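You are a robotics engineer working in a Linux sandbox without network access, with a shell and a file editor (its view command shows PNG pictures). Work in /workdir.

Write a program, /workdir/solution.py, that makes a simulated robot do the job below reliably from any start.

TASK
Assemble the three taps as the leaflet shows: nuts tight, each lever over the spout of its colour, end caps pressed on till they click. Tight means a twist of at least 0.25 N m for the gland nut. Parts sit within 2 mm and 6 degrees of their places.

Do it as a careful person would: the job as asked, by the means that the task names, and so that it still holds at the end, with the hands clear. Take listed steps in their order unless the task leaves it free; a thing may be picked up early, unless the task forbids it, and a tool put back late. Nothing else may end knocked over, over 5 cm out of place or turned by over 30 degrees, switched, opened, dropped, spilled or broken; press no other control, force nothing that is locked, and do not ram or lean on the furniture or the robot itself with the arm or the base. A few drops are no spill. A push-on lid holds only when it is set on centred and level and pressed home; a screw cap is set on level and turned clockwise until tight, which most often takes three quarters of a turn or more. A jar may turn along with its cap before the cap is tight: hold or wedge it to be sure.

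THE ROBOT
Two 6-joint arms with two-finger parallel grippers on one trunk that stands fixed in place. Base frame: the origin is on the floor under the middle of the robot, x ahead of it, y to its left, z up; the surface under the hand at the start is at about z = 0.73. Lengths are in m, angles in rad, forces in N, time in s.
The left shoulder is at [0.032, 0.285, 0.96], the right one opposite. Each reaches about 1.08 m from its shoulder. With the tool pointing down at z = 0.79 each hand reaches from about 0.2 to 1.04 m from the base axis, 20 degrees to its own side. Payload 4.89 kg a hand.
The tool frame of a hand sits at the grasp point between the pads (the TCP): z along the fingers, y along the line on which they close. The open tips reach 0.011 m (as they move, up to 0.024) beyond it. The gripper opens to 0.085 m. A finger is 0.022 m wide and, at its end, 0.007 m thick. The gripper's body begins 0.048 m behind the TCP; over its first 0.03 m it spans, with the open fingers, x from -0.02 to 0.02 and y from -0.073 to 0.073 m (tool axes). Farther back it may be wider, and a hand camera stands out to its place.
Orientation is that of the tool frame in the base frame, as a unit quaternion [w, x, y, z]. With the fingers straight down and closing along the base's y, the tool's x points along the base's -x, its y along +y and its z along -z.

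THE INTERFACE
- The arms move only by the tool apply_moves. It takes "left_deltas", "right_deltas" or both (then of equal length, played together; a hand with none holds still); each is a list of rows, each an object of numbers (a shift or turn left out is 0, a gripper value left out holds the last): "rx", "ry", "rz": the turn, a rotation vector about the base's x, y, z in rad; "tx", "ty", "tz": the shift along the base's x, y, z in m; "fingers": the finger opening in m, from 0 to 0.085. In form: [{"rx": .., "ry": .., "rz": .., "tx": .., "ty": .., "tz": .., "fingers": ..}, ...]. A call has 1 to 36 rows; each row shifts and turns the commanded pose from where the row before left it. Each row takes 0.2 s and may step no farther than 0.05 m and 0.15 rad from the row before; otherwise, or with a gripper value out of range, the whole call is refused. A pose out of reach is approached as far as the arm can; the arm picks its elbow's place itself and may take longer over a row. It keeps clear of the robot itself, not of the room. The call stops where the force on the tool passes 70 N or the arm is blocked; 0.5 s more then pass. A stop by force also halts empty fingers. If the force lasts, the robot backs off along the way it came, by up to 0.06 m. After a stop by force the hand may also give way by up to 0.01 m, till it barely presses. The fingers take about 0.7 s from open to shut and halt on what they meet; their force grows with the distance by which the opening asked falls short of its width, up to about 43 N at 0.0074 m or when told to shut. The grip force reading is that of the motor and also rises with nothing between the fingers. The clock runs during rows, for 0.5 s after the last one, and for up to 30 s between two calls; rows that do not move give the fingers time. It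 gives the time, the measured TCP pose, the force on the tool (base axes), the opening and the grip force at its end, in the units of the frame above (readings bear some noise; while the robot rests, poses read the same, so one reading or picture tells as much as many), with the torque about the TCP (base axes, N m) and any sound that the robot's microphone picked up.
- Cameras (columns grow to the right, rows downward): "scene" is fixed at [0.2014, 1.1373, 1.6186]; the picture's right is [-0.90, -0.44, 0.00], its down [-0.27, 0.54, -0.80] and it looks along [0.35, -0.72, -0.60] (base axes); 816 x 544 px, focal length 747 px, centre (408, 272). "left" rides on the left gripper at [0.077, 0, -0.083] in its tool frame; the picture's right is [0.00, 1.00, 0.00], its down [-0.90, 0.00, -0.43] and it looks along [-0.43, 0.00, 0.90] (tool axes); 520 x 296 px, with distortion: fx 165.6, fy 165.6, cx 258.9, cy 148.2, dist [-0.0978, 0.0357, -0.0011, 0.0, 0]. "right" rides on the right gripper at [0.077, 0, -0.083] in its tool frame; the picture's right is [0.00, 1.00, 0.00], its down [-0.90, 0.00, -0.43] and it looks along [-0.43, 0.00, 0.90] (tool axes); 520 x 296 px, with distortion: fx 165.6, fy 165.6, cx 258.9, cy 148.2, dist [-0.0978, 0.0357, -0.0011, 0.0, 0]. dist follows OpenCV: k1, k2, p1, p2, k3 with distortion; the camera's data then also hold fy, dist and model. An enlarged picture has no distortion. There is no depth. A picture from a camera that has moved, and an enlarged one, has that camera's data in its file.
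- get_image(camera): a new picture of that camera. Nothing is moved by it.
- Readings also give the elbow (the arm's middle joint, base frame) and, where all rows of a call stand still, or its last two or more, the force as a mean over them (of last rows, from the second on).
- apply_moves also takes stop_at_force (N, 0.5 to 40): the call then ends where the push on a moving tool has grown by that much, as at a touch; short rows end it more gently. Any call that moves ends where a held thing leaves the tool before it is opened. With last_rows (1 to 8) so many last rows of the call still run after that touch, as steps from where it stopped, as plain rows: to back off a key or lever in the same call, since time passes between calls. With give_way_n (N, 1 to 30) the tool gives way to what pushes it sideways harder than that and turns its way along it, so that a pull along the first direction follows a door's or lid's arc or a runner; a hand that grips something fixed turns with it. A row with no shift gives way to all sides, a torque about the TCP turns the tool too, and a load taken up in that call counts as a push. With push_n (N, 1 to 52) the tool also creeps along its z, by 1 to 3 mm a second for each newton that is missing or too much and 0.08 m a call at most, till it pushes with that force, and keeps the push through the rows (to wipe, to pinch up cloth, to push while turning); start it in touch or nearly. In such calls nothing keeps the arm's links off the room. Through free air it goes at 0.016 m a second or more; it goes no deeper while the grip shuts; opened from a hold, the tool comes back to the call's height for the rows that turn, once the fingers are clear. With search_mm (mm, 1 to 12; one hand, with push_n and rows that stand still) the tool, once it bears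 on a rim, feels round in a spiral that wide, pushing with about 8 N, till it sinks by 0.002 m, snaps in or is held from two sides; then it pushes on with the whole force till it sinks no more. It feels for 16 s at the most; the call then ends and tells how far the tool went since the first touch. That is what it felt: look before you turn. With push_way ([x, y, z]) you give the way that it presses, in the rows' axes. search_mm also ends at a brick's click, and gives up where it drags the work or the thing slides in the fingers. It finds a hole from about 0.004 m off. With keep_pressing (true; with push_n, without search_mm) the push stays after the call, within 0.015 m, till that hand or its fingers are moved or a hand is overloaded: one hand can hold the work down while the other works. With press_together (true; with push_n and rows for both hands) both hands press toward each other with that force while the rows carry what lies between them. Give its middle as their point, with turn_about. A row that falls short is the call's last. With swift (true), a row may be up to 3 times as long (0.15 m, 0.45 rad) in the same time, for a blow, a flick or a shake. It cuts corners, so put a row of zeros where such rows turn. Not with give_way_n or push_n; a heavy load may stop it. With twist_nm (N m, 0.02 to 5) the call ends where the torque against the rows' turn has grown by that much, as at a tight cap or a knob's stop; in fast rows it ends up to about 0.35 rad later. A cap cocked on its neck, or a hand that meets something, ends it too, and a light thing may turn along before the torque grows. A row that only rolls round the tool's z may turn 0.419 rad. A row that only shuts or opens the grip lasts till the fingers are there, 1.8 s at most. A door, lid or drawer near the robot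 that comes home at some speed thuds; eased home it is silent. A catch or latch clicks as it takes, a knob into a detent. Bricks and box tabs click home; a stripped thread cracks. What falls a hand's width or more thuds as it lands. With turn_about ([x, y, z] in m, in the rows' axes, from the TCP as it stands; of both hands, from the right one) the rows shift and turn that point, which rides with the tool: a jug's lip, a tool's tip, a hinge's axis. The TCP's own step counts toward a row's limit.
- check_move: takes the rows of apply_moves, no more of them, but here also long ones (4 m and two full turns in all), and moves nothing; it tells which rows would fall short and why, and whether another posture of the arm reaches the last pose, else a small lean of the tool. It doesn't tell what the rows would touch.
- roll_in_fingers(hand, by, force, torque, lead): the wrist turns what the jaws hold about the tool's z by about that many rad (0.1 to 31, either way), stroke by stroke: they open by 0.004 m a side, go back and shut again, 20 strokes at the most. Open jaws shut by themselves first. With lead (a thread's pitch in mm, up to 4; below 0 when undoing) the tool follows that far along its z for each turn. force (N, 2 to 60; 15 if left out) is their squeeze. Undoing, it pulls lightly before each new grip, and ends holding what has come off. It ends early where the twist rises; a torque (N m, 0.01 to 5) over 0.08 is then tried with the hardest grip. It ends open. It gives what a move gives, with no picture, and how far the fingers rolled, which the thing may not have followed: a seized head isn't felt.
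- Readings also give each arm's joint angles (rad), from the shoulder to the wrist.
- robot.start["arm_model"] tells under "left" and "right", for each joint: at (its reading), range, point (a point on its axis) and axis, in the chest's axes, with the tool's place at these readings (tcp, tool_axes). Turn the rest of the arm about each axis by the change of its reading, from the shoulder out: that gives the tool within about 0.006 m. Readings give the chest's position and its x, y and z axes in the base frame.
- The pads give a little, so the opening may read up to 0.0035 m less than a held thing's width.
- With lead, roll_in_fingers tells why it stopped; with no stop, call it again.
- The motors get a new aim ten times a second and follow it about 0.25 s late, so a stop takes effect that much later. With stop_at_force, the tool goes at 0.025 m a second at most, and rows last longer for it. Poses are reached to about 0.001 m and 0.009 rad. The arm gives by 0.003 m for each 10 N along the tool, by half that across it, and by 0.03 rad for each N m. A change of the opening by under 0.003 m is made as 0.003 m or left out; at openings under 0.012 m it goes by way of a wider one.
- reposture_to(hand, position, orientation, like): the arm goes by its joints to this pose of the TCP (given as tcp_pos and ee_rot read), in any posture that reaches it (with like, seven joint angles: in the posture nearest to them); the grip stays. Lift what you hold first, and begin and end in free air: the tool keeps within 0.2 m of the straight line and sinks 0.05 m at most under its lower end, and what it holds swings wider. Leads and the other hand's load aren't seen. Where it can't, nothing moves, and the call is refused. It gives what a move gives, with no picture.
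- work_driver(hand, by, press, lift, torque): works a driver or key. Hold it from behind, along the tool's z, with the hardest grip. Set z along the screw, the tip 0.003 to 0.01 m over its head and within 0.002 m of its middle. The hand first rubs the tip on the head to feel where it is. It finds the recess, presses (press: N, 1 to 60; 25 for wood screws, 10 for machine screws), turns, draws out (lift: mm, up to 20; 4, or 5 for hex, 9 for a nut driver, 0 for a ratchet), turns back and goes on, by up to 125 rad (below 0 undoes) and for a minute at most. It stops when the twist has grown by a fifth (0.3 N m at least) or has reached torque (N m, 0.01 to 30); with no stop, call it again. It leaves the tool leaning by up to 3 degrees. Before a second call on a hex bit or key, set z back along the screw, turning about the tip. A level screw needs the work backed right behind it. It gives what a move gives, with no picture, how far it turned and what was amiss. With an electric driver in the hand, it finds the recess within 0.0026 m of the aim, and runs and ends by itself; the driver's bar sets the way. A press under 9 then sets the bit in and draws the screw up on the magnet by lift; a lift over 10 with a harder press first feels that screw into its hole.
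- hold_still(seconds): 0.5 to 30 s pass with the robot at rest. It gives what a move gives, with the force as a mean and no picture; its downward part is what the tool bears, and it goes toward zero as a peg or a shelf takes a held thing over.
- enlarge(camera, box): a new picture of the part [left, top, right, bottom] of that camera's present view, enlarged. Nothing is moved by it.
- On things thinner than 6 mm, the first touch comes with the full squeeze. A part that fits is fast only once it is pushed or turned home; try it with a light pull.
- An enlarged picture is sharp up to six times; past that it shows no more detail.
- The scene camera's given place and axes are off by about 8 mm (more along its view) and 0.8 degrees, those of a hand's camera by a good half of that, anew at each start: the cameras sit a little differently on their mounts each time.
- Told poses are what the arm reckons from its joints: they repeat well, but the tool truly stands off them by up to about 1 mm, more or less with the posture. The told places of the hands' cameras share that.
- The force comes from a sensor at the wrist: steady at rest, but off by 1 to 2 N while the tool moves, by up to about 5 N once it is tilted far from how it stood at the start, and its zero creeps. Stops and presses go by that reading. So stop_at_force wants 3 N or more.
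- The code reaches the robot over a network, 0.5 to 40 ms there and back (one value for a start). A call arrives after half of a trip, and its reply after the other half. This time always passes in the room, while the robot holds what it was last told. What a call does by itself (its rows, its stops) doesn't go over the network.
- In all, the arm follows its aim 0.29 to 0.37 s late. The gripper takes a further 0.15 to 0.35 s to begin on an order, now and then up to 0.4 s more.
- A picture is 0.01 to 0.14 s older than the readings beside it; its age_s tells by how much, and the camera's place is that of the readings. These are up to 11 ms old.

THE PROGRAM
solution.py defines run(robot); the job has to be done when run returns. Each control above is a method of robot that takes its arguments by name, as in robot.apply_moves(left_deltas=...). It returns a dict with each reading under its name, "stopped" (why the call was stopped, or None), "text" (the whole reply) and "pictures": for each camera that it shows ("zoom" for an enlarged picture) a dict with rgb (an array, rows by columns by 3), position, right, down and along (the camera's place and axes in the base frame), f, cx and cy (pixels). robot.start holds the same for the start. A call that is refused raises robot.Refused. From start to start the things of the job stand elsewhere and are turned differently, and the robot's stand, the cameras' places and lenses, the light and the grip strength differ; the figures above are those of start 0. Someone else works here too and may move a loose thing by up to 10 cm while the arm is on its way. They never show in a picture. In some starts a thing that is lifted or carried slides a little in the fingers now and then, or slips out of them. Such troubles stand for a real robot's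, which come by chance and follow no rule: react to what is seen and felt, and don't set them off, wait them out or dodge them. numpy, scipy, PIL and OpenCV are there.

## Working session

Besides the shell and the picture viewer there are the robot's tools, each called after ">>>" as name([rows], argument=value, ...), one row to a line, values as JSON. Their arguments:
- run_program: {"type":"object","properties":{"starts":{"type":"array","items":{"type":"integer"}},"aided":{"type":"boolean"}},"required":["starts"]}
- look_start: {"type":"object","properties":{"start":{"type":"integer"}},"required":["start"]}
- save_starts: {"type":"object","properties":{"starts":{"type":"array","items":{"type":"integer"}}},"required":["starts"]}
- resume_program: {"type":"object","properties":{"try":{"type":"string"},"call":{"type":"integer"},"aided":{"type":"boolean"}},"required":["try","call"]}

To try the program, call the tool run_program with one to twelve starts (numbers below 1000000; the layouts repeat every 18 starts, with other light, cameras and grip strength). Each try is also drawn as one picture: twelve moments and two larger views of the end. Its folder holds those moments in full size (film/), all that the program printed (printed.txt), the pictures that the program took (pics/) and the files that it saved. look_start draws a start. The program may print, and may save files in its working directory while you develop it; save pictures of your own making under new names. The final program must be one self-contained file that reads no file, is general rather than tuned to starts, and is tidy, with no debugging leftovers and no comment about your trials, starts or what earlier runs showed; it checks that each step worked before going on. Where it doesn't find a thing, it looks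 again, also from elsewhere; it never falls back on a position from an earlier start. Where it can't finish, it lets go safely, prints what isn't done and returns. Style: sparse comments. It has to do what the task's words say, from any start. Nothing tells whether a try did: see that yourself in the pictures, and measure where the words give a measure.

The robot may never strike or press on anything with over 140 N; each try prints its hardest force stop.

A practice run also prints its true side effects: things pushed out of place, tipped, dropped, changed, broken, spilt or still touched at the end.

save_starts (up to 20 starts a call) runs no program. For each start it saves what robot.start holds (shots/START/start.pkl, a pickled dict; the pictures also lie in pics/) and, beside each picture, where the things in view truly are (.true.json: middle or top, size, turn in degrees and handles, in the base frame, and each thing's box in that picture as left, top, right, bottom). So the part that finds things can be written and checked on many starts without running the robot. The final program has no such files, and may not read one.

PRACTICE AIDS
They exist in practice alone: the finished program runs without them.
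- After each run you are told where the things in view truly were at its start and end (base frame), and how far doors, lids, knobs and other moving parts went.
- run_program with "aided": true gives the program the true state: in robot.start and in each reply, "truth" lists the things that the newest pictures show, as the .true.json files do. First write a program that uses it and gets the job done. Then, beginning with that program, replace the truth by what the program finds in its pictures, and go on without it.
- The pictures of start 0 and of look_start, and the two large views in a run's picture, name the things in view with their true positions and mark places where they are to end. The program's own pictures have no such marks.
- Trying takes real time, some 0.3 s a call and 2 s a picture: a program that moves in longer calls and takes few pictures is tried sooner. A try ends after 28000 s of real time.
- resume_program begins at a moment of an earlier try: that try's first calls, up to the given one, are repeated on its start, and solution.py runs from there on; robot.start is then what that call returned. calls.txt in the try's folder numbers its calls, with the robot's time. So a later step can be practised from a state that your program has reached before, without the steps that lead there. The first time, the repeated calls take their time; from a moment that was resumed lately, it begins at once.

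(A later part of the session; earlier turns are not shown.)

>>> run_program(starts=[360,361,362,363,364,365,366,367,368,369,370,371])

```text
start 360: the program ran to its end; ended at 1448 s after 621 calls; force stops 0; side effects: none; picture: runs/046_start360/film.png
truly, at the start (base frame, m): tap bar middle [0.739, 0.136, 0.782], turned -70.0 degrees; tap cartridge middle [0.778, 0.352, 0.774], turned 159.0 degrees; sealing ring middle [0.889, 0.269, 0.742], turned 49.0 degrees; chrome collar middle [0.75, -0.073, 0.743], turned -93.0 degrees; white lever middle [0.715, -0.173, 0.745], turned -80.0 degrees; tap cartridge middle [0.932, 0.405, 0.774], turned -155.0 degrees; sealing ring middle [0.807, 0.575, 0.742], turned 37.0 degrees; chrome collar middle [0.892, -0.141, 0.743], turned -53.0 degrees; orange lever middle [0.704, -0.25, 0.745], turned 27.0 degrees; tap cartridge middle [0.853, 0.484, 0.774], turned 80.0 degrees; sealing ring middle [0.728, 0.555, 0.742], turned 85.0 degrees; chrome collar middle [0.887, -0.33, 0.743], turned -47.0 degrees; blue lever middle [0.908, -0.032, 0.745], turned 3.0 degrees; gland nut middle [0.594, 0.383, 0.748], turned -46.0 degrees; end cap middle [0.645, -0.079, 0.743], turned -91.0 degrees; gland nut middle [0.661, 0.475, 0.748], turned -104.0 degrees
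truly, at the end (base frame, m): tap bar middle [0.739, 0.136, 0.782], turned -70.0 degrees; tap cartridge middle [0.721, 0.231, 0.836], turned 109.0 degrees; sealing ring middle [0.787, 0.052, 0.83], turned 20.0 degrees; chrome collar middle [0.721, 0.231, 0.843], turned -59.0 degrees; white lever middle [0.702, 0.224, 0.857], turned -70.0 degrees; sealing ring middle [0.754, 0.141, 0.83], turned 4.0 degrees; chrome collar middle [0.753, 0.141, 0.843], turned -10.0 degrees; orange lever middle [0.735, 0.135, 0.857], turned -72.0 degrees; tap cartridge middle [0.753, 0.141, 0.836], turned 107.0 degrees; sealing ring middle [0.721, 0.231, 0.83], turned 49.0 degrees; chrome collar middle [0.786, 0.052, 0.844], turned -99.0 degrees; blue lever middle [0.768, 0.044, 0.857], turned -69.0 degrees; gland nut middle [0.721, 0.23, 0.828], turned -108.0 degrees; end cap middle [0.721, 0.231, 0.87], turned -65.0 degrees; gland nut middle [0.753, 0.141, 0.828], turned 178.0 degrees; end cap middle [0.753, 0.141, 0.87], turned 29.0 degrees

start 361: the program ran to its end; ended at 1445 s after 612 calls; force stops 0; side effects: none; picture: runs/046_start361/film.png
truly, at the start (base frame, m): tap bar middle [0.808, 0.14, 0.782], turned -91.0 degrees; tap cartridge middle [0.92, 0.173, 0.774], turned -162.0 degrees; sealing ring middle [0.788, 0.355, 0.742], turned -91.0 degrees; chrome collar middle [0.922, 0.103, 0.743], turned -108.0 degrees; white lever middle [0.768, -0.141, 0.745], turned -16.0 degrees; tap cartridge middle [0.936, 0.545, 0.774], turned 54.0 degrees; sealing ring middle [0.76, 0.49, 0.742], turned -167.0 degrees; chrome collar middle [0.946, -0.3, 0.743], turned 156.0 degrees; orange lever middle [0.814, -0.287, 0.745], turned -48.0 degrees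; tap cartridge middle [0.855, 0.492, 0.774], turned -167.0 degrees; sealing ring middle [0.963, 0.446, 0.742], turned -140.0 degrees; chrome collar middle [0.858, -0.082, 0.743], turned 106.0 degrees; blue lever middle [0.78, -0.075, 0.745], turned -91.0 degrees; gland nut middle [0.648, 0.308, 0.748], turned -116.0 degrees; end cap middle [0.67, -0.052, 0.743], turned 13.0 degrees; gland nut middle [0.696, 0.228, 0.748], turned -92.0 degrees
truly, at the end (base frame, m): tap bar middle [0.808, 0.14, 0.782], turned -91.0 degrees; tap cartridge middle [0.822, 0.044, 0.836], turned -90.0 degrees; sealing ring middle [0.823, 0.139, 0.83], turned -111.0 degrees; chrome collar middle [0.825, 0.234, 0.843], turned 10.0 degrees; white lever middle [0.806, 0.235, 0.857], turned -92.0 degrees; tap cartridge middle [0.823, 0.139, 0.836], turned 91.0 degrees; sealing ring middle [0.825, 0.234, 0.83], turned 173.0 degrees; chrome collar middle [0.821, 0.044, 0.843], turned -167.0 degrees; orange lever middle [0.804, 0.139, 0.857], turned -89.0 degrees; tap cartridge middle [0.825, 0.235, 0.836], turned 88.0 degrees; chrome collar middle [0.823, 0.139, 0.843], turned 145.0 degrees; blue lever middle [0.802, 0.044, 0.857], turned -90.0 degrees; gland nut middle [0.821, 0.044, 0.828], turned 155.0 degrees; end cap middle [0.825, 0.235, 0.87], turned 53.0 degrees; gland nut middle [0.823, 0.139, 0.828], turned -162.0 degrees; end cap middle [0.823, 0.139, 0.87], turned -77.0 degrees

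start 362: the program ran to its end; ended at 1566 s after 646 calls; force stops 0; side effects: none; picture: runs/046_start362/film.png
truly, at the start (base frame, m): tap bar middle [0.64, 0.301, 0.782], turned 92.0 degrees; tap cartridge middle [0.773, 0.455, 0.774], turned 67.0 degrees; sealing ring middle [0.702, 0.556, 0.742], turned 28.0 degrees; chrome collar middle [0.81, 0.131, 0.743], turned 177.0 degrees; white lever middle [0.718, 0.013, 0.745], turned -46.0 degrees; tap cartridge middle [0.785, 0.798, 0.774], turned -66.0 degrees; sealing ring middle [0.734, 0.785, 0.742], turned 151.0 degrees; chrome collar middle [0.828, -0.089, 0.743], turned -21.0 degrees; orange lever middle [0.682, -0.086, 0.745], turned 21.0 degrees; tap cartridge middle [0.707, 0.712, 0.774], turned -113.0 degrees; sealing ring middle [0.649, 0.591, 0.742], turned 59.0 degrees; chrome collar middle [0.608, -0.041, 0.743], turned -88.0 degrees; blue lever middle [0.803, 0.373, 0.745], turned 11.0 degrees; gland nut middle [0.537, 0.799, 0.748], turned -123.0 degrees; end cap middle [0.481, 0.396, 0.743], turned -136.0 degrees; gland nut middle [0.501, 0.533, 0.748], turned 122.0 degrees
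truly, at the end (base frame, m): tap bar middle [0.64, 0.301, 0.782], turned 92.0 degrees; tap cartridge middle [0.625, 0.301, 0.836], turned 91.0 degrees; sealing ring middle [0.625, 0.301, 0.83], turned -35.0 degrees; chrome collar middle [0.625, 0.301, 0.843], turned -27.0 degrees; white lever middle [0.648, 0.206, 0.857], turned 94.0 degrees; tap cartridge middle [0.622, 0.396, 0.836], turned -86.0 degrees; sealing ring middle [0.622, 0.396, 0.83], turned 122.0 degrees; chrome collar middle [0.621, 0.396, 0.844], turned 11.0 degrees; orange lever middle [0.645, 0.301, 0.857], turned 91.0 degrees; tap cartridge middle [0.629, 0.205, 0.836], turned -86.0 degrees; sealing ring middle [0.629, 0.205, 0.83], turned 16.0 degrees; chrome collar middle [0.628, 0.206, 0.844], turned -65.0 degrees; blue lever middle [0.641, 0.397, 0.857], turned 94.0 degrees; gland nut middle [0.621, 0.395, 0.828], turned -132.0 degrees; end cap middle [0.629, 0.205, 0.87], turned -162.0 degrees; gland nut middle [0.628, 0.206, 0.828], turned 102.0 degrees

start 363: the program ran to its end; ended at 1435 s after 637 calls; force stops 0; side effects: none; picture: runs/046_start363/film.png
truly, at the start (base frame, m): tap bar middle [0.725, 0.19, 0.782], turned -90.0 degrees; tap cartridge middle [0.846, 0.389, 0.774], turned -114.0 degrees; sealing ring middle [0.852, 0.295, 0.742], turned -88.0 degrees; chrome collar middle [0.827, -0.006, 0.743], turned -14.0 degrees; white lever middle [0.701, -0.105, 0.745], turned -90.0 degrees; tap cartridge middle [0.84, 0.456, 0.774], turned -147.0 degrees; sealing ring middle [0.749, 0.412, 0.742], turned -20.0 degrees; chrome collar middle [0.717, -0.269, 0.743], turned 1.0 degrees; orange lever middle [0.741, -0.198, 0.745], turned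 -30.0 degrees; tap cartridge middle [0.784, 0.727, 0.742], turned -15.0 degrees; sealing ring middle [0.687, 0.589, 0.742], turned -147.0 degrees; chrome collar middle [0.808, -0.263, 0.743], turned 140.0 degrees; blue lever middle [0.851, 0.184, 0.745], turned 124.0 degrees; gland nut middle [0.506, 0.085, 0.74], turned -142.0 degrees; end cap middle [0.628, 0.007, 0.743], turned 93.0 degrees; gland nut middle [0.512, 0.31, 0.745], turned 16.0 degrees
truly, at the end (base frame, m): tap bar middle [0.725, 0.19, 0.782], turned -90.0 degrees; tap cartridge middle [0.74, 0.191, 0.836], turned -86.0 degrees; sealing ring middle [0.74, 0.095, 0.83], turned -96.0 degrees; chrome collar middle [0.74, 0.285, 0.844], turned 1.0 degrees; white lever middle [0.721, 0.284, 0.857], turned -87.0 degrees; tap cartridge middle [0.74, 0.285, 0.836], turned -88.0 degrees; sealing ring middle [0.74, 0.191, 0.83], turned -2.0 degrees; chrome collar middle [0.739, 0.191, 0.844], turned 35.0 degrees; orange lever middle [0.721, 0.19, 0.857], turned -86.0 degrees; tap cartridge middle [0.74, 0.095, 0.836], turned -89.0 degrees; sealing ring middle [0.74, 0.285, 0.83], turned -163.0 degrees; chrome collar middle [0.739, 0.096, 0.843], turned 175.0 degrees; blue lever middle [0.721, 0.095, 0.857], turned -90.0 degrees; gland nut middle [0.74, 0.19, 0.828], turned -119.0 degrees; end cap middle [0.74, 0.285, 0.87], turned 136.0 degrees; gland nut middle [0.74, 0.095, 0.828], turned -67.0 degrees

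start 364: the program ran to its end; ended at 1496 s after 671 calls; force stops 0; side effects: none; picture: runs/046_start364/film.png
truly, at the start (base frame, m): tap bar middle [0.725, 0.245, 0.782], turned -89.0 degrees; tap cartridge middle [0.82, 0.45, 0.774], turned -86.0 degrees; sealing ring middle [0.739, 0.454, 0.742], turned 122.0 degrees; chrome collar middle [0.846, 0.037, 0.743], turned -175.0 degrees; white lever middle [0.726, -0.049, 0.745], turned -92.0 degrees; tap cartridge middle [0.871, 0.56, 0.774], turned -9.0 degrees; sealing ring middle [0.655, 0.634, 0.742], turned -37.0 degrees; chrome collar middle [0.876, -0.135, 0.743], turned 87.0 degrees; orange lever middle [0.733, -0.219, 0.744], turned -102.0 degrees; tap cartridge middle [0.872, 0.467, 0.774], turned -168.0 degrees; sealing ring middle [0.792, 0.573, 0.742], turned 43.0 degrees; chrome collar middle [0.75, -0.111, 0.743], turned 37.0 degrees; blue lever middle [0.681, 0.034, 0.745], turned -88.0 degrees; gland nut middle [0.517, 0.357, 0.746], turned 31.0 degrees; end cap middle [0.601, 0.027, 0.743], turned -89.0 degrees; gland nut middle [0.589, 0.399, 0.748], turned 140.0 degrees
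truly, at the end (base frame, m): tap bar middle [0.726, 0.245, 0.782], turned -88.0 degrees; tap cartridge middle [0.738, 0.341, 0.836], turned -86.0 degrees; sealing ring middle [0.741, 0.246, 0.83], turned 175.0 degrees; chrome collar middle [0.741, 0.246, 0.843], turned 172.0 degrees; white lever middle [0.719, 0.34, 0.857], turned -86.0 degrees; sealing ring middle [0.739, 0.341, 0.83], turned -55.0 degrees; chrome collar middle [0.743, 0.151, 0.843], turned 99.0 degrees; orange lever middle [0.722, 0.245, 0.857], turned -86.0 degrees; tap cartridge middle [0.741, 0.246, 0.836], turned 94.0 degrees; sealing ring middle [0.743, 0.151, 0.83], turned 15.0 degrees; chrome collar middle [0.737, 0.341, 0.843], turned 83.0 degrees; blue lever middle [0.724, 0.15, 0.857], turned -87.0 degrees; gland nut middle [0.741, 0.245, 0.828], turned -53.0 degrees; end cap middle [0.738, 0.341, 0.87], turned -56.0 degrees; gland nut middle [0.738, 0.34, 0.828], turned 81.0 degrees; end cap middle [0.741, 0.246, 0.87], turned -72.0 degrees

start 365: the program ran to its end; ended at 1893 s after 806 calls; force stops 0; side effects: none; picture: runs/046_start365/film.png
truly, at the start (base frame, m): tap bar middle [0.825, 0.14, 0.782], turned -90.0 degrees; tap cartridge middle [0.807, 0.339, 0.774], turned 59.0 degrees; sealing ring middle [0.945, 0.124, 0.742], turned -66.0 degrees; chrome collar middle [0.938, -0.043, 0.743], turned -128.0 degrees; white lever middle [0.844, -0.157, 0.745], turned -5.0 degrees; tap cartridge middle [0.892, 0.477, 0.774], turned -86.0 degrees; sealing ring middle [0.914, 0.593, 0.742], turned -20.0 degrees; chrome collar middle [0.896, -0.323, 0.743], turned -152.0 degrees; orange lever middle [0.783, -0.226, 0.745], turned 167.0 degrees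; tap cartridge middle [0.748, 0.494, 0.774], turned -91.0 degrees; sealing ring middle [0.908, 0.534, 0.742], turned 166.0 degrees; chrome collar middle [0.973, -0.176, 0.743], turned -25.0 degrees; blue lever middle [0.876, -0.077, 0.745], turned 9.0 degrees; gland nut middle [0.711, 0.305, 0.748], turned 119.0 degrees; end cap middle [0.695, -0.075, 0.743], turned -90.0 degrees; gland nut middle [0.638, 0.352, 0.748], turned 63.0 degrees
truly, at the end (base frame, m): tap bar middle [0.825, 0.14, 0.782], turned -90.0 degrees; chrome collar middle [0.84, 0.234, 0.843], turned -89.0 degrees; white lever middle [0.821, 0.234, 0.857], turned -89.0 degrees; sealing ring middle [0.841, 0.139, 0.83], turned -56.0 degrees; chrome collar middle [0.84, 0.046, 0.843], turned 154.0 degrees; orange lever middle [0.821, 0.139, 0.857], turned -89.0 degrees; tap cartridge middle [0.84, 0.235, 0.836], turned -89.0 degrees; chrome collar middle [0.84, 0.139, 0.843], turned 0.0 degrees; blue lever middle [0.821, 0.046, 0.857], turned -92.0 degrees; gland nut middle [0.84, 0.14, 0.828], turned 37.0 degrees; end cap middle [0.84, 0.235, 0.87], turned -45.0 degrees; gland nut middle [0.84, 0.235, 0.828], turned 11.0 degrees; end cap middle [0.84, 0.14, 0.87], turned -75.0 degrees; gland nut middle [0.84, 0.045, 0.828], turned -118.0 degrees; end cap middle [0.84, 0.045, 0.87], turned -128.0 degrees

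start 366: the program ran to its end; ended at 1634 s after 744 calls; force stops 0; side effects: none; picture: runs/046_start366/film.png
truly, at the start (base frame, m): tap bar middle [0.849, 0.084, 0.782], turned -3.0 degrees; tap cartridge middle [0.823, 0.355, 0.774], turned -17.0 degrees; sealing ring middle [0.978, 0.402, 0.742], turned -148.0 degrees; chrome collar middle [0.937, -0.021, 0.743], turned -91.0 degrees; white lever middle [0.796, -0.116, 0.745], turned -125.0 degrees; tap cartridge middle [1.007, 0.578, 0.774], turned 88.0 degrees; sealing ring middle [0.861, 0.632, 0.742], turned -145.0 degrees; chrome collar middle [0.873, -0.088, 0.743], turned -100.0 degrees; orange lever middle [0.918, -0.229, 0.745], turned -4.0 degrees; tap cartridge middle [0.918, 0.533, 0.774], turned 27.0 degrees; sealing ring middle [0.866, 0.546, 0.742], turned 76.0 degrees; chrome collar middle [1.014, -0.081, 0.743], turned -111.0 degrees; blue lever middle [0.904, 0.215, 0.745], turned 170.0 degrees; gland nut middle [0.766, 0.287, 0.748], turned 65.0 degrees; end cap middle [0.688, 0.198, 0.743], turned 173.0 degrees; gland nut middle [0.713, 0.476, 0.748], turned -48.0 degrees
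truly, at the end (base frame, m): tap bar middle [0.793, 0.105, 0.781], turned 0.0 degrees; tap cartridge middle [0.697, 0.12, 0.834], turned 1.0 degrees; sealing ring middle [0.888, 0.119, 0.83], turned 176.0 degrees; chrome collar middle [0.791, 0.12, 0.842], turned -102.0 degrees; white lever middle [0.697, 0.1, 0.855], turned 1.0 degrees; sealing ring middle [0.792, 0.119, 0.829], turned 170.0 degrees; chrome collar middle [0.697, 0.119, 0.842], turned -90.0 degrees; orange lever middle [0.792, 0.1, 0.856], turned 1.0 degrees; sealing ring middle [0.697, 0.119, 0.828], turned 41.0 degrees; chrome collar middle [0.887, 0.12, 0.843], turned -90.0 degrees; blue lever middle [0.888, 0.101, 0.857], turned 1.0 degrees; gland nut middle [0.888, 0.12, 0.827], turned -2.0 degrees; end cap middle [0.697, 0.12, 0.868], turned -142.0 degrees; gland nut middle [0.698, 0.119, 0.826], turned -136.0 degrees; end cap middle [0.792, 0.12, 0.869], turned -14.0 degrees; gland nut middle [0.793, 0.12, 0.827], turned 72.0 degrees

start 367: the program ran to its end; ended at 1493 s after 645 calls; force stops 0; side effects: none; picture: runs/046_start367/film.png
truly, at the start (base frame, m): tap bar middle [0.819, 0.177, 0.782], turned -92.0 degrees; tap cartridge middle [0.864, 0.368, 0.774], turned -3.0 degrees; sealing ring middle [0.947, 0.37, 0.742], turned -93.0 degrees; chrome collar middle [0.939, 0.173, 0.743], turned -141.0 degrees; white lever middle [0.76, -0.108, 0.745], turned -147.0 degrees; tap cartridge middle [0.77, 0.452, 0.774], turned -47.0 degrees; sealing ring middle [0.818, 0.646, 0.739], turned -15.0 degrees; chrome collar middle [0.835, -0.109, 0.743], turned 117.0 degrees; orange lever middle [0.76, -0.27, 0.745], turned -44.0 degrees; tap cartridge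 middle [0.958, 0.495, 0.774], turned -59.0 degrees; sealing ring middle [0.855, 0.549, 0.742], turned -7.0 degrees; chrome collar middle [0.87, -0.237, 0.743], turned 25.0 degrees; blue lever middle [0.929, 0.013, 0.745], turned 38.0 degrees; gland nut middle [0.7, 0.176, 0.748], turned -13.0 degrees; end cap middle [0.683, -0.035, 0.743], turned -92.0 degrees; gland nut middle [0.673, 0.44, 0.748], turned 166.0 degrees
truly, at the end (base frame, m): tap bar middle [0.819, 0.177, 0.782], turned -92.0 degrees; tap cartridge middle [0.833, 0.177, 0.836], turned -92.0 degrees; sealing ring middle [0.833, 0.176, 0.83], turned -115.0 degrees; chrome collar middle [0.836, 0.271, 0.843], turned -98.0 degrees; white lever middle [0.817, 0.272, 0.857], turned -90.0 degrees; tap cartridge middle [0.837, 0.271, 0.836], turned -90.0 degrees; sealing ring middle [0.83, 0.082, 0.83], turned -138.0 degrees; chrome collar middle [0.834, 0.176, 0.843], turned 129.0 degrees; orange lever middle [0.814, 0.178, 0.857], turned -92.0 degrees; tap cartridge middle [0.83, 0.081, 0.836], turned -92.0 degrees; sealing ring middle [0.836, 0.271, 0.83], turned -28.0 degrees; chrome collar middle [0.83, 0.081, 0.843], turned 61.0 degrees; blue lever middle [0.811, 0.081, 0.857], turned -92.0 degrees; gland nut middle [0.831, 0.081, 0.828], turned -91.0 degrees; end cap middle [0.833, 0.177, 0.87], turned -78.0 degrees; gland nut middle [0.837, 0.271, 0.828], turned 118.0 degrees

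start 368: the program ran to its end; ended at 1546 s after 703 calls; force stops 0; side effects: none; picture: runs/046_start368/film.png
truly, at the start (base frame, m): tap bar middle [0.777, 0.189, 0.782], turned -91.0 degrees; tap cartridge middle [0.894, 0.247, 0.774], turned 152.0 degrees; sealing ring middle [0.824, 0.407, 0.742], turned -158.0 degrees; chrome collar middle [0.879, 0.032, 0.743], turned 118.0 degrees; white lever middle [0.771, -0.094, 0.745], turned -158.0 degrees; tap cartridge middle [0.927, 0.496, 0.774], turned -177.0 degrees; sealing ring middle [0.918, 0.299, 0.742], turned 51.0 degrees; chrome collar middle [0.911, 0.112, 0.743], turned 53.0 degrees; orange lever middle [0.895, -0.231, 0.745], turned 100.0 degrees; tap cartridge middle [0.734, 0.459, 0.774], turned -127.0 degrees; sealing ring middle [0.799, 0.594, 0.742], turned 49.0 degrees; chrome collar middle [0.752, -0.281, 0.741], turned 25.0 degrees; blue lever middle [0.799, -0.022, 0.745], turned -105.0 degrees; gland nut middle [0.627, 0.112, 0.748], turned 13.0 degrees; end cap middle [0.674, 0.055, 0.743], turned -15.0 degrees; gland nut middle [0.615, 0.286, 0.748], turned -77.0 degrees
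truly, at the end (base frame, m): tap bar middle [0.777, 0.189, 0.782], turned -91.0 degrees; tap cartridge middle [0.789, 0.093, 0.836], turned 91.0 degrees; sealing ring middle [0.792, 0.188, 0.83], turned 151.0 degrees; chrome collar middle [0.791, 0.188, 0.843], turned 72.0 degrees; white lever middle [0.774, 0.284, 0.856], turned -92.0 degrees; tap cartridge middle [0.791, 0.188, 0.836], turned 89.0 degrees; sealing ring middle [0.789, 0.093, 0.83], turned 28.0 degrees; chrome collar middle [0.793, 0.283, 0.843], turned 82.0 degrees; orange lever middle [0.772, 0.189, 0.857], turned -91.0 degrees; tap cartridge middle [0.794, 0.283, 0.836], turned -92.0 degrees; sealing ring middle [0.793, 0.283, 0.83], turned 24.0 degrees; chrome collar middle [0.789, 0.093, 0.844], turned -11.0 degrees; blue lever middle [0.77, 0.093, 0.857], turned -89.0 degrees; gland nut middle [0.789, 0.094, 0.828], turned -28.0 degrees; end cap middle [0.794, 0.283, 0.871], turned -14.0 degrees; gland nut middle [0.794, 0.283, 0.828], turned -114.0 degrees

start 369: the program ran to its end; ended at 1317 s after 585 calls; force stops 0; side effects: none; picture: runs/046_start369/film.png
truly, at the start (base frame, m): tap bar middle [0.658, 0.361, 0.782], turned 82.0 degrees; tap cartridge middle [0.811, 0.322, 0.774], turned 92.0 degrees; sealing ring middle [0.772, 0.458, 0.742], turned 126.0 degrees; chrome collar middle [0.805, 0.025, 0.743], turned -90.0 degrees; white lever middle [0.724, -0.054, 0.745], turned -41.0 degrees; tap cartridge middle [0.778, 0.693, 0.774], turned 79.0 degrees; sealing ring middle [0.649, 0.641, 0.742], turned -34.0 degrees; chrome collar middle [0.821, -0.069, 0.743], turned -128.0 degrees; orange lever middle [0.652, -0.227, 0.743], turned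 43.0 degrees; tap cartridge middle [0.949, 0.562, 0.742], turned -97.0 degrees; sealing ring middle [0.796, 0.63, 0.742], turned -86.0 degrees; chrome collar middle [0.868, 0.086, 0.743], turned -92.0 degrees; blue lever middle [0.721, 0.026, 0.745], turned -55.0 degrees; gland nut middle [0.513, 0.524, 0.745], turned 3.0 degrees; end cap middle [0.635, 0.11, 0.743], turned -167.0 degrees; gland nut middle [0.519, 0.609, 0.746], turned -48.0 degrees
truly, at the end (base frame, m): tap bar middle [0.658, 0.361, 0.782], turned 82.0 degrees; tap cartridge middle [0.63, 0.269, 0.836], turned 80.0 degrees; sealing ring middle [0.644, 0.363, 0.83], turned 84.0 degrees; chrome collar middle [0.631, 0.269, 0.843], turned -68.0 degrees; white lever middle [0.649, 0.266, 0.857], turned 79.0 degrees; tap cartridge middle [0.644, 0.363, 0.836], turned 83.0 degrees; sealing ring middle [0.63, 0.27, 0.83], turned -70.0 degrees; chrome collar middle [0.656, 0.457, 0.843], turned -91.0 degrees; orange lever middle [0.663, 0.361, 0.857], turned 83.0 degrees; sealing ring middle [0.656, 0.457, 0.83], turned -107.0 degrees; chrome collar middle [0.643, 0.363, 0.844], turned -69.0 degrees; blue lever middle [0.675, 0.455, 0.857], turned 82.0 degrees; gland nut middle [0.656, 0.457, 0.828], turned -55.0 degrees; end cap middle [0.63, 0.269, 0.87], turned -144.0 degrees; gland nut middle [0.643, 0.363, 0.828], turned -45.0 degrees; end cap middle [0.644, 0.363, 0.87], turned -64.0 degrees

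start 370: the program ran to its end; ended at 1572 s after 672 calls; force stops 0; side effects: none; picture: runs/046_start370/film.png
truly, at the start (base frame, m): tap bar middle [0.77, 0.221, 0.782], turned -91.0 degrees; tap cartridge middle [0.883, 0.355, 0.774], turned -79.0 degrees; sealing ring middle [0.87, 0.3, 0.742], turned -39.0 degrees; chrome collar middle [0.899, 0.067, 0.743], turned 74.0 degrees; white lever middle [0.714, -0.09, 0.745], turned 46.0 degrees; tap cartridge middle [0.829, 0.57, 0.774], turned -5.0 degrees; sealing ring middle [0.773, 0.665, 0.742], turned -76.0 degrees; chrome collar middle [0.737, -0.217, 0.743], turned 179.0 degrees; orange lever middle [0.74, -0.153, 0.745], turned -91.0 degrees; tap cartridge middle [0.734, 0.534, 0.774], turned 34.0 degrees; sealing ring middle [0.905, 0.665, 0.742], turned -57.0 degrees; chrome collar middle [0.856, -0.204, 0.743], turned 119.0 degrees; blue lever middle [0.884, 0.157, 0.745], turned -41.0 degrees; gland nut middle [0.577, 0.291, 0.748], turned 22.0 degrees; end cap middle [0.649, 0.026, 0.743], turned 91.0 degrees; gland nut middle [0.663, 0.304, 0.748], turned -68.0 degrees
truly, at the end (base frame, m): tap bar middle [0.77, 0.221, 0.782], turned -91.0 degrees; tap cartridge middle [0.784, 0.126, 0.836], turned -90.0 degrees; sealing ring middle [0.784, 0.22, 0.83], turned -33.0 degrees; chrome collar middle [0.786, 0.317, 0.844], turned 59.0 degrees; white lever middle [0.767, 0.317, 0.857], turned -92.0 degrees; tap cartridge middle [0.785, 0.221, 0.836], turned -92.0 degrees; sealing ring middle [0.787, 0.317, 0.83], turned -94.0 degrees; chrome collar middle [0.785, 0.221, 0.843], turned -123.0 degrees; orange lever middle [0.765, 0.222, 0.857], turned -92.0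 degrees; tap cartridge middle [0.787, 0.316, 0.836], turned 88.0 degrees; sealing ring middle [0.784, 0.126, 0.83], turned -105.0 degrees; chrome collar middle [0.784, 0.127, 0.843], turned 147.0 degrees; blue lever middle [0.764, 0.126, 0.857], turned -90.0 degrees; gland nut middle [0.786, 0.316, 0.828], turned -3.0 degrees; end cap middle [0.787, 0.316, 0.87], turned 127.0 degrees; gland nut middle [0.783, 0.126, 0.828], turned -152.0 degrees

start 371: the program ran to its end; ended at 1604 s after 696 calls; force stops 0; side effects: none; picture: runs/046_start371/film.png
truly, at the start (base frame, m): tap bar middle [0.82, 0.289, 0.782], turned 4.0 degrees; tap cartridge middle [0.94, 0.405, 0.774], turned -90.0 degrees; sealing ring middle [0.847, 0.121, 0.742], turned 57.0 degrees; chrome collar middle [0.999, -0.03, 0.743], turned -84.0 degrees; white lever middle [0.851, -0.105, 0.745], turned -90.0 degrees; tap cartridge middle [0.984, 0.419, 0.774], turned 45.0 degrees; sealing ring middle [0.992, 0.491, 0.742], turned -116.0 degrees; chrome collar middle [0.82, -0.234, 0.743], turned -87.0 degrees; orange lever middle [0.937, -0.226, 0.745], turned 59.0 degrees; tap cartridge middle [0.873, 0.421, 0.774], turned 135.0 degrees; sealing ring middle [1.034, 0.441, 0.74], turned -84.0 degrees; chrome collar middle [0.983, -0.14, 0.743], turned 168.0 degrees; blue lever middle [0.851, -0.002, 0.745], turned 147.0 degrees; gland nut middle [0.69, 0.411, 0.748], turned 110.0 degrees; end cap middle [0.77, 0.096, 0.743], turned -79.0 degrees; gland nut middle [0.759, 0.58, 0.748], turned -93.0 degrees
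truly, at the end (base frame, m): tap bar middle [0.82, 0.289, 0.782], turned 4.0 degrees; tap cartridge middle [0.82, 0.304, 0.836], turned -172.0 degrees; sealing ring middle [0.725, 0.297, 0.83], turned 71.0 degrees; chrome collar middle [0.819, 0.304, 0.844], turned -33.0 degrees; white lever middle [0.726, 0.278, 0.857], turned 5.0 degrees; tap cartridge middle [0.914, 0.31, 0.836], turned 2.0 degrees; sealing ring middle [0.82, 0.304, 0.83], turned -114.0 degrees; chrome collar middle [0.724, 0.297, 0.844], turned -22.0 degrees; orange lever middle [0.822, 0.285, 0.857], turned 7.0 degrees; tap cartridge middle [0.724, 0.297, 0.836], turned -174.0 degrees; chrome collar middle [0.913, 0.31, 0.843], turned -141.0 degrees; blue lever middle [0.914, 0.291, 0.857], turned 0.0 degrees; gland nut middle [0.724, 0.297, 0.828], turned 90.0 degrees; end cap middle [0.724, 0.297, 0.87], turned -56.0 degrees; gland nut middle [0.914, 0.31, 0.828], turned -153.0 degrees; end cap middle [0.82, 0.304, 0.87], turned -41.0 degrees
```

```bash
cd /workdir && cp solution.py /tmp/solution_046.py && for d in runs/046_start*; do echo "== $d: $(wc -c < $d/printed.txt) bytes"; cat $d/printed.txt | head -5; done; ls runs/046_start360 runs/046_start360/film; head -5 runs/046_start360/calls.txt; tail -3 runs/046_start360/calls.txt
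```

```text
== runs/046_start360: 0 bytes
== runs/046_start361: 0 bytes
== runs/046_start362: 0 bytes
== runs/046_start363: 0 bytes
== runs/046_start364: 0 bytes
== runs/046_start365: 0 bytes
== runs/046_start366: 0 bytes
== runs/046_start367: 0 bytes
== runs/046_start368: 0 bytes
== runs/046_start369: 0 bytes
== runs/046_start370: 0 bytes
== runs/046_start371: 0 bytes
runs/046_start360:
calls.txt
film
film.png
pics
printed.txt
solution.py

runs/046_start360/film:
00_0s.png
01_23s.png
02_65s.png
03_123s.png
04_194s.png
05_272s.png
06_337s.png
07_533s.png
08_762s.png
09_986s.png
10_1354s.png
11_1448s.png
1 4.0 s apply_moves
2 5.3 s apply_moves
3 7.3 s apply_moves
4 7.3 s enlarge
5 9.4 s apply_moves
619 1442.1 s enlarge
620 1447.1 s apply_moves
621 1448.3 s apply_moves
```

View /workdir/runs/046_start366/film.png

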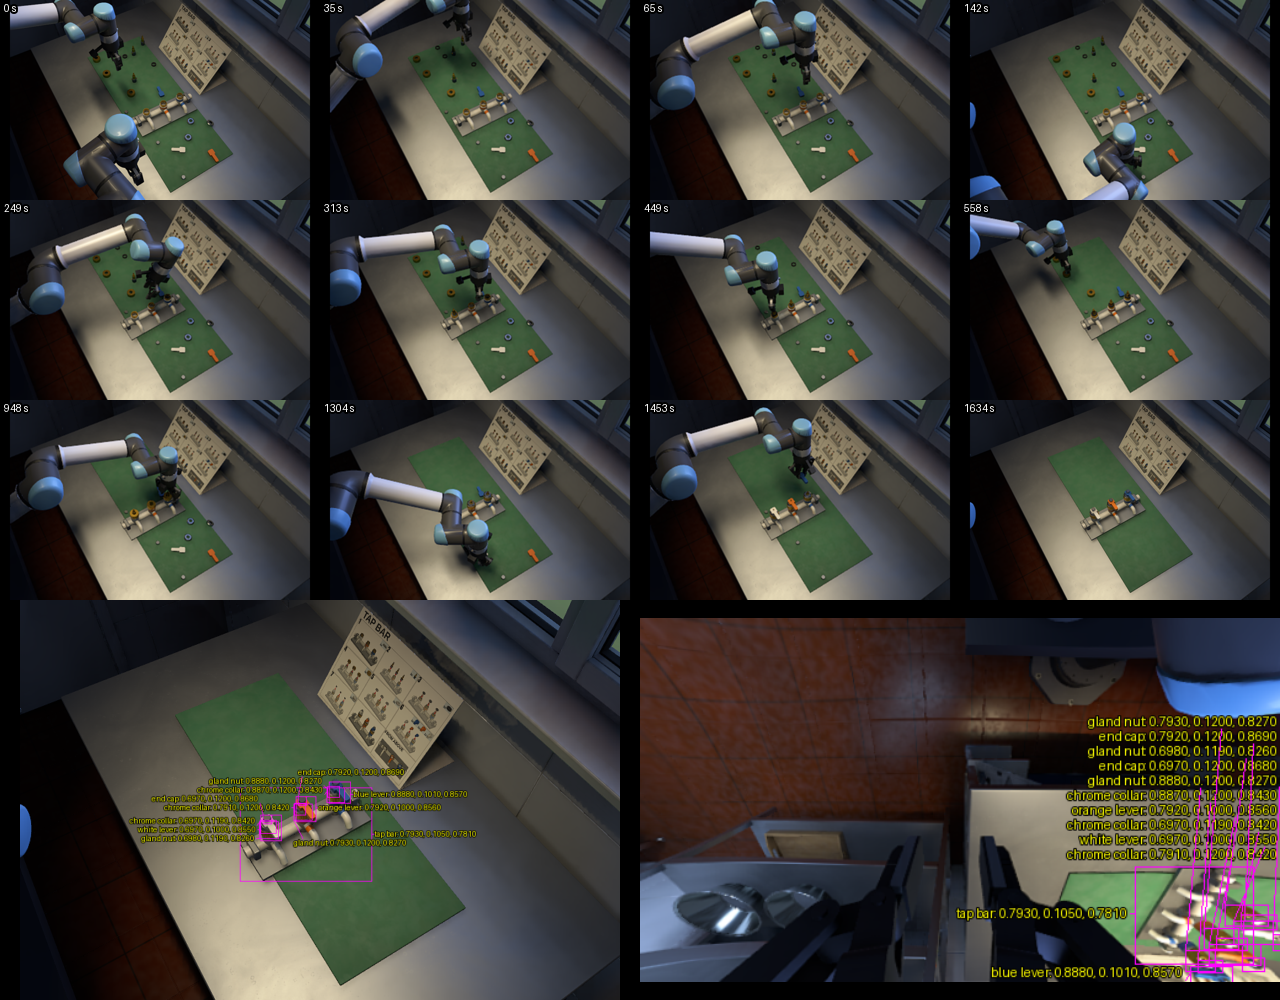

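```bash
cd /workdir && cat src/40_arm.py; grep -n "def fittings" -A22 src/50_bench.py; cat /tmp/p323.py | head -40
```

```text
# ---------------------------------------------------------------- one arm with its camera

class Arm:
    def __init__(self, robot, readings, side, mat):
        self.robot, self.readings, self.side = robot, readings, side
        model = robot.start["arm_model"][side]
        chest = pose(readings["chest position"], np.array(readings["chest axes"]).T)
        self.used = [i for i, axis in enumerate(model["axis"]) if any(axis)]
        self.zero = np.array(model["at"])[self.used]
        self.limits = np.array(model["range"])[self.used] + [0.08, -0.08]
        self.limits[2, 0] += 0.15
        self.hinges = carry(chest, model["point"])[self.used]
        self.hinge_axes = np.array(model["axis"])[self.used] @ chest[:3, :3].T
        self.zero_tool = chest @ pose(model["tcp"], Rotation.from_matrix(np.array(model["tool_axes"]).T).as_matrix())
        self.base = self.hinges[0]
        # Furniture may stand beside the bench, so the wrist keeps to a lane a little wider than the mat.
        ends = mat.T[1, 3] + (mat.half[1] + 0.235) * np.array(SIGNS)
        self.lane = np.sort(np.r_[ends, self.forward(self.joints)[2][1]])[[0, 2]]
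        self.rest = pose([self.base[0] + 0.26, self.base[1] * 1.35, TABLE + 0.34], downward(0))
        inward = (shifted(self.rest, [0, -share * self.base[1], 0]) for share in np.arange(0, 1.3, 0.05))
        self.gate = next(filter(self.reaches, inward), self.tool)
        self.parked = False
        self.lens = robot.start["pictures"][side]
        self.camera = inverse(self.tool) @ camera_pose(self.lens)
        self.mount = np.zeros(6)
        self.sounds = []
        self.load = None
        self.calibrated = False

    def reading(self, name):
        return np.array(self.readings[f"{self.side}_{name}"])

    @property
    def tool(self):
        w, x, y, z = self.reading("ee_rot")
        return pose(self.reading("tcp_pos"), Rotation.from_quat([x, y, z, w]).as_matrix())

    @property
    def opening(self):
        return float(self.reading("opening"))

    @property
    def joints(self):
        return self.reading("joint angles")[self.used]

    def forward(self, joints):
        """The tool's pose at these joint angles, its Jacobian and the wrist's place."""
        T, hinges, axes = np.eye(4), [], []
        for hinge, axis, angle in zip(self.hinges, self.hinge_axes, joints - self.zero):
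            hinges.append(carry(T, hinge))
            axes.append(T[:3, :3] @ axis)
            T = T @ turned(np.eye(4), turn(axis * angle), hinge)
        T = T @ self.zero_tool
        return T, np.c_[np.cross(axes, T[:3, 3] - np.array(hinges)), axes].T, hinges[3]

    def solve(self, goal):
        """The joint angles for this pose, or None where it is out of easy reach."""
        joints = self.zero.copy()
        joints[0] += self.hinge_axes[0, 2] * (heading(goal[:3, 3] - self.base)
                                              - heading(self.zero_tool[:3, 3] - self.base))
        joints[5] += turn_vector(inverse(self.forward(joints)[0]) @ goal)[2] * self.roll_sign
        for _ in range(25):
            T, jacobian, wrist = self.forward(joints)
            error = np.r_[goal[:3, 3] - T[:3, 3], turn_vector(goal[:3, :3] @ T[:3, :3].T)]
            if np.abs(error).max() < 1e-4:
                joints[5] = wrapped(joints[5])
                inside = ((joints > self.limits[:, 0]) & (joints < self.limits[:, 1])).all()
                easy = 0.4 < joints[4] < 2.75 and self.lane[0] <= wrist[1] <= self.lane[1]
                return joints if inside and easy else None
            step = np.linalg.solve(jacobian.T @ jacobian + 1e-5 * np.eye(6), jacobian.T @ error)
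            joints += step / max(1, np.abs(step).max() / 0.5)
            joints[2] = max(joints[2], 0.1)
        return None

    @property
    def roll_sign(self):
        return np.sign(self.hinge_axes[5] @ self.zero_tool[:3, 2])

    def reaches(self, *goals):
        return all(self.solve(goal) is not None for goal in goals)

    def within_reach(self, T):
        """The pose, drawn toward the arm's base until the arm gets there."""
        inward = along(heading(self.base - T[:3, 3]))
        nearer = (shifted(T, back * inward) for back in np.r_[0:0.04:0.004, 0.04:0.4:0.015])
        return next((T for T in nearer if self.reaches(T)), T)

    def outward(self, point):
        return heading(point - self.base)

    def askew(self, tool):
        """How far the hand is turned from facing away from the arm's base."""
        return abs(wrapped(facing_of(tool) - self.outward(tool[:3, 3])))

    def call(self, control, **arguments):
        reply = getattr(self.robot, control)(**arguments)
        self.readings.update(reply)
        self.sounds += re.findall(r"^heard: (.*)", reply["text"], re.MULTILINE)
        return reply

    def rows(self, rows, **options):
        """Plays the rows; tells why they were stopped, if they were."""
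        for first in range(0, len(rows), 36):
            stopped = self.call("apply_moves", **{f"{self.side}_deltas": rows[first:first + 36]}, **options)["stopped"]
            if stopped:
                return stopped
        return None

    def course(self, goals, stride):
        """For each goal, the poses on a straight line to it, turning the way that the wrist allows."""
        legs, T, joints = [], self.tool, self.joints
        for goal in goals:
            ahead = self.solve(goal)
            way = goal[:3, 3] - T[:3, 3]
            relative = T[:3, :3].T @ goal[:3, :3]
            swing = aligning(UP, relative[:, 2])
            roll = turn_vector(swing.T @ relative)[2]
            if ahead is not None:
                by_joint = (ahead[5] - joints[5]) * self.roll_sign
                roll += 2 * math.pi * round((by_joint - roll) / (2 * math.pi))
                joints = ahead
            swing = turn_vector(swing)
            count = math.ceil(max(np.linalg.norm(way) / stride, math.hypot(roll, *swing) / 0.14, 1))
            legs.append([pose(T[:3, 3] + way * share, T[:3, :3] @ turn(swing * share) @ spin(roll * share))
                         for share in np.arange(count + 1) / count])
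            T = goal
        return legs

    def go(self, *goals, stride=0.04, fingers=None, **options):
        """Moves through the goals, with a short halt at each."""
        legs = [[row(b[:3, 3] - a[:3, 3], turn_vector(b @ inverse(a))) for a, b in itertools.pairwise(leg)] + [row()]
                for leg in self.course(goals, stride)]
        if fingers is not None:
            legs[len(legs) // 2][0]["fingers"] = fingers
        return self.rows(sum(legs, []) + [row()] * (stride > 0.01), **options)

    def follow(self, route, fingers=None):
        """Moves through free air."""
        stride = 0.025 if self.load else 0.04
        stopped = self.go(*route, stride=stride, fingers=fingers)
        if not stopped and np.linalg.norm((self.tool - route[-1])[:3, 3]) > 0.003:
            stopped = self.go(route[-1], stride=stride)
        if stopped:
            raise Trouble(f"the {self.side} arm was stopped: {stopped}")

    def touch(self, way, force=5.0):
        """Feels its way that far; tells whether something stopped it."""
        return bool(self.go(shifted(self.tool, way), stride=0.003, stop_at_force=force))

    def push(self, force, **options):
        self.rows([row()] * 5, push_n=force, push_way=[0, 0, -1], **options)

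    def swing(self, point, angle, twist):
        """Turns slowly about the upright through the point, but no harder than with this twist."""
        count = 1 + int(abs(angle) / DEG)
        rows = [row(rotation=angle / count * UP)] * count
        self.rows(rows, turn_about=(point - self.tool[:3, 3]).tolist(), twist_nm=twist)

    def settle(self, goal, point):
        """Goes to the goal and trims what is left of the error at `point`, given in the tool's axes."""
        self.go(goal)
        for _ in range(3):
            error = carry(goal, point) - carry(self.tool, point)
            if np.linalg.norm(error[:2]) < 0.35 * MM:
                break
            self.rows([row(error + 2 * MM * UP), row(-2 * MM * UP)])

    def grip(self, opening):
        opening = float(min(opening, 0.085))
        for _ in range(3):
            if not self.rows([{"fingers": opening}]) and self.opening > opening - 0.002:
                break
        return self.opening

    def holds(self):
        return bool(self.load) and self.grips() and -0.005 < self.opening - self.load.width < 0.003

    def grips(self):
        return self.opening > 0.003 and self.reading("gripper_force") > 1

    def box(self, tool, points):
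        """The part of the camera's picture that holds these points, were the tool there."""
        x, y, z = carry(inverse(tool @ self.camera @ pose(self.mount[:3], turn(self.mount[3:]))), points).T
        x, y = x / np.maximum(z, 1e-3), y / np.maximum(z, 1e-3)
        k1, k2 = self.lens["dist"][:2]
        squared = np.minimum(x * x + y * y, 3)
        bend = self.lens["f"] * (1 + k1 * squared + k2 * squared ** 2)
        u, v = self.lens["cx"] + bend * x, self.lens["cy"] + bend * y
        return np.array([u.min(), v.min(), u.max(), v.max()])

    def sees(self, tool, point, radius):
        """Whether the point and its surroundings lie in the clear part of the picture, were the tool there."""
        camera = tool @ self.camera
        ray = point - camera[:3, 3]
        box = self.box(tool, point + radius * np.r_[camera[:3, :2].T, -camera[:3, :2].T])
        height, width = self.lens["rgb"].shape[:2]
        framed = box[0] > 0.15 * width and box[1] > 0 and box[2] < 0.85 * width and box[3] < 0.68 * height
        return framed and between(ray, -UP) < 55 * DEG

    def look(self, point, radius):
        """An enlarged picture of what lies within `radius` of the point."""
        camera = self.tool @ self.camera
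        box = self.box(self.tool, point + radius * np.r_[camera[:3, :2].T, -camera[:3, :2].T])
        size = np.array(self.lens["rgb"].shape[1::-1])
        half = np.minimum(size / 2, size * max((box[2:] - box[:2]) / size / 2))
        middle = np.clip((box[:2] + box[2:]) / 2, half, size - half)
        box = np.rint(np.r_[middle - half, middle + half]).astype(int).tolist()
        view = View(self.robot.enlarge(camera=self.side, box=box)["pictures"]["zoom"], self.mount, self.camera)
        view.hiders += self.hiders(view.tool)
        return view

    def hiders(self, tool):
        held = [(self.load.kind.shape, tool @ self.load.T)] if self.load else []
        return [(fingers(self.opening), tool)] + held

    def bulk(self, opening):
        """Boxes round the hand and what it holds."""
        if not self.load:
            return hand(opening)
        points = carry(self.load.T, self.load.kind.shape.points)
        return np.r_[hand(opening), [np.c_[points.min(0), points.max(0)]]]

    def eye(self, tool):
        return (tool @ self.camera)[:3, 3]


def tip_reach(opening):
    """How far the fingertips reach beyond the TCP."""
    return np.interp(opening / MM, [0, 18, 30, 44, 60, 85], [24, 24.2, 23.5, 21.6, 18.6, 11]) * MM


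def fingers(opening):
    inner, tip = opening / MM / 2 + 0.5, tip_reach(opening) / MM
    return Shape(blocks=[(-12, 12, y, y + 14, tip - 70, tip + 0.5) for y in (-inner - 14, inner)])


def hand(opening):
    """Boxes, in the tool's axes, that hold the fingers, the gripper, its camera and the wrist."""
    half = opening / MM / 2
    tiers = [(11, half + 8, 24), (12, half + 15, 6), (14, half + 24, -12), (20, 73, -35), (48, 48, -75), (68, 68, -170)]
    boxes = [(-x, x, -y, y, -320, z) for x, y, z in tiers] + [(0, 100, -25, 25, -135, -62)]
    return np.reshape(boxes, (-1, 3, 2)) * MM


def row(shift=(0, 0, 0), rotation=(0, 0, 0)):
    return dict(zip(("tx", "ty", "tz", "rx", "ry", "rz"), map(float, (*shift, *rotation))))

290:def fittings(arm, load, tap):
291-    """Poses of the tool that hold the part at the entry to the tap, the handiest first."""
292-    count = {LEVERS: 1, CARTRIDGES: 2}.get(load.kind, 12)
293-    tools = [tap @ pose(entry(load.kind) * UP, axes) @ inverse(load.T) for axes in headings(np.eye(3), count)]
294-    return filter(arm.reaches, sorted(tools, key=arm.askew))
295-
296-
297-def free_spots(bench, worker, kind, near, but=None):
298-    """Places on the mat or just before it, with room round them and in the worker's easy reach; the best first."""
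299-    mat, cloud = bench.mat, Room(bench, but).cloud
300-    xs, ys = (np.arange(0.05 - half, half - 0.045, 0.02) for half in mat.half)
301-    spots = carry(mat.T, np.r_[sheet(xs, ys, 0), sheet(-mat.half[0] - [0.06, 0.09], ys, TABLE - MAT_TOP)])
302-    room = KDTree(cloud[:, :2]).query(spots[:, :2])[0] - kind.size
303-    distance = np.linalg.norm((spots - worker.base)[:, :2], axis=1)
304-    cost = np.linalg.norm((spots - near)[:, :2], axis=1) + 0.5 * (mat.beyond(spots) > 0)
305-    cost += 6 * np.maximum(0.08 - room, 0) + np.maximum(distance - 0.72, 0)
306-    usable = (room > 0.025) & (distance > 0.42) & (distance < 0.84)
307-    return spots[usable][cost[usable].argsort()]
308-
309-
310-def placings(arm, load, spot, bench, worker, tilt):
311-    """Poses of the tool that set the part down there; if sideways, with its top toward the worker."""
312-    kind, room = load.kind, Room(bench)
import sys; sys.path.insert(0,'/workdir/dev')
from fake import *
from case import *
def job_for(run,stages,fallen):
    c=Case(run,stages,fallen); b=c.bench
    b.survey_floor(c.views(0,60,both=True))
    j=mkjob(int(run.split('start')[1])%18,[T[:3,3] for T in b.taps],b.mat.T[:2,3],b.leaflet_span)
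    j.bench=b
    return c,j
def show(e):
    if e is None: print('   none'); return
    print('  ',e.arm.side,'pitch %.0f open %.0f cost %.2f'%(e.grasp.pitch/DEG,e.grasp.opening*1000,e.grasp.cost),'z',e.grasp.tool[:3,2].round(2),'release',None if e.release is None else (e.release[:3,3]*1000).round(),e.tilt)
if __name__=='__main__':
    c,j=job_for('044_start323',[2,2,1],[RINGS])
    p=mkpart(RINGS,pose([1.003,.216,TABLE])); j.bench.parts=[p]
    t=time.time(); show(j.plan(p,2)); print(time.time()-t)
```

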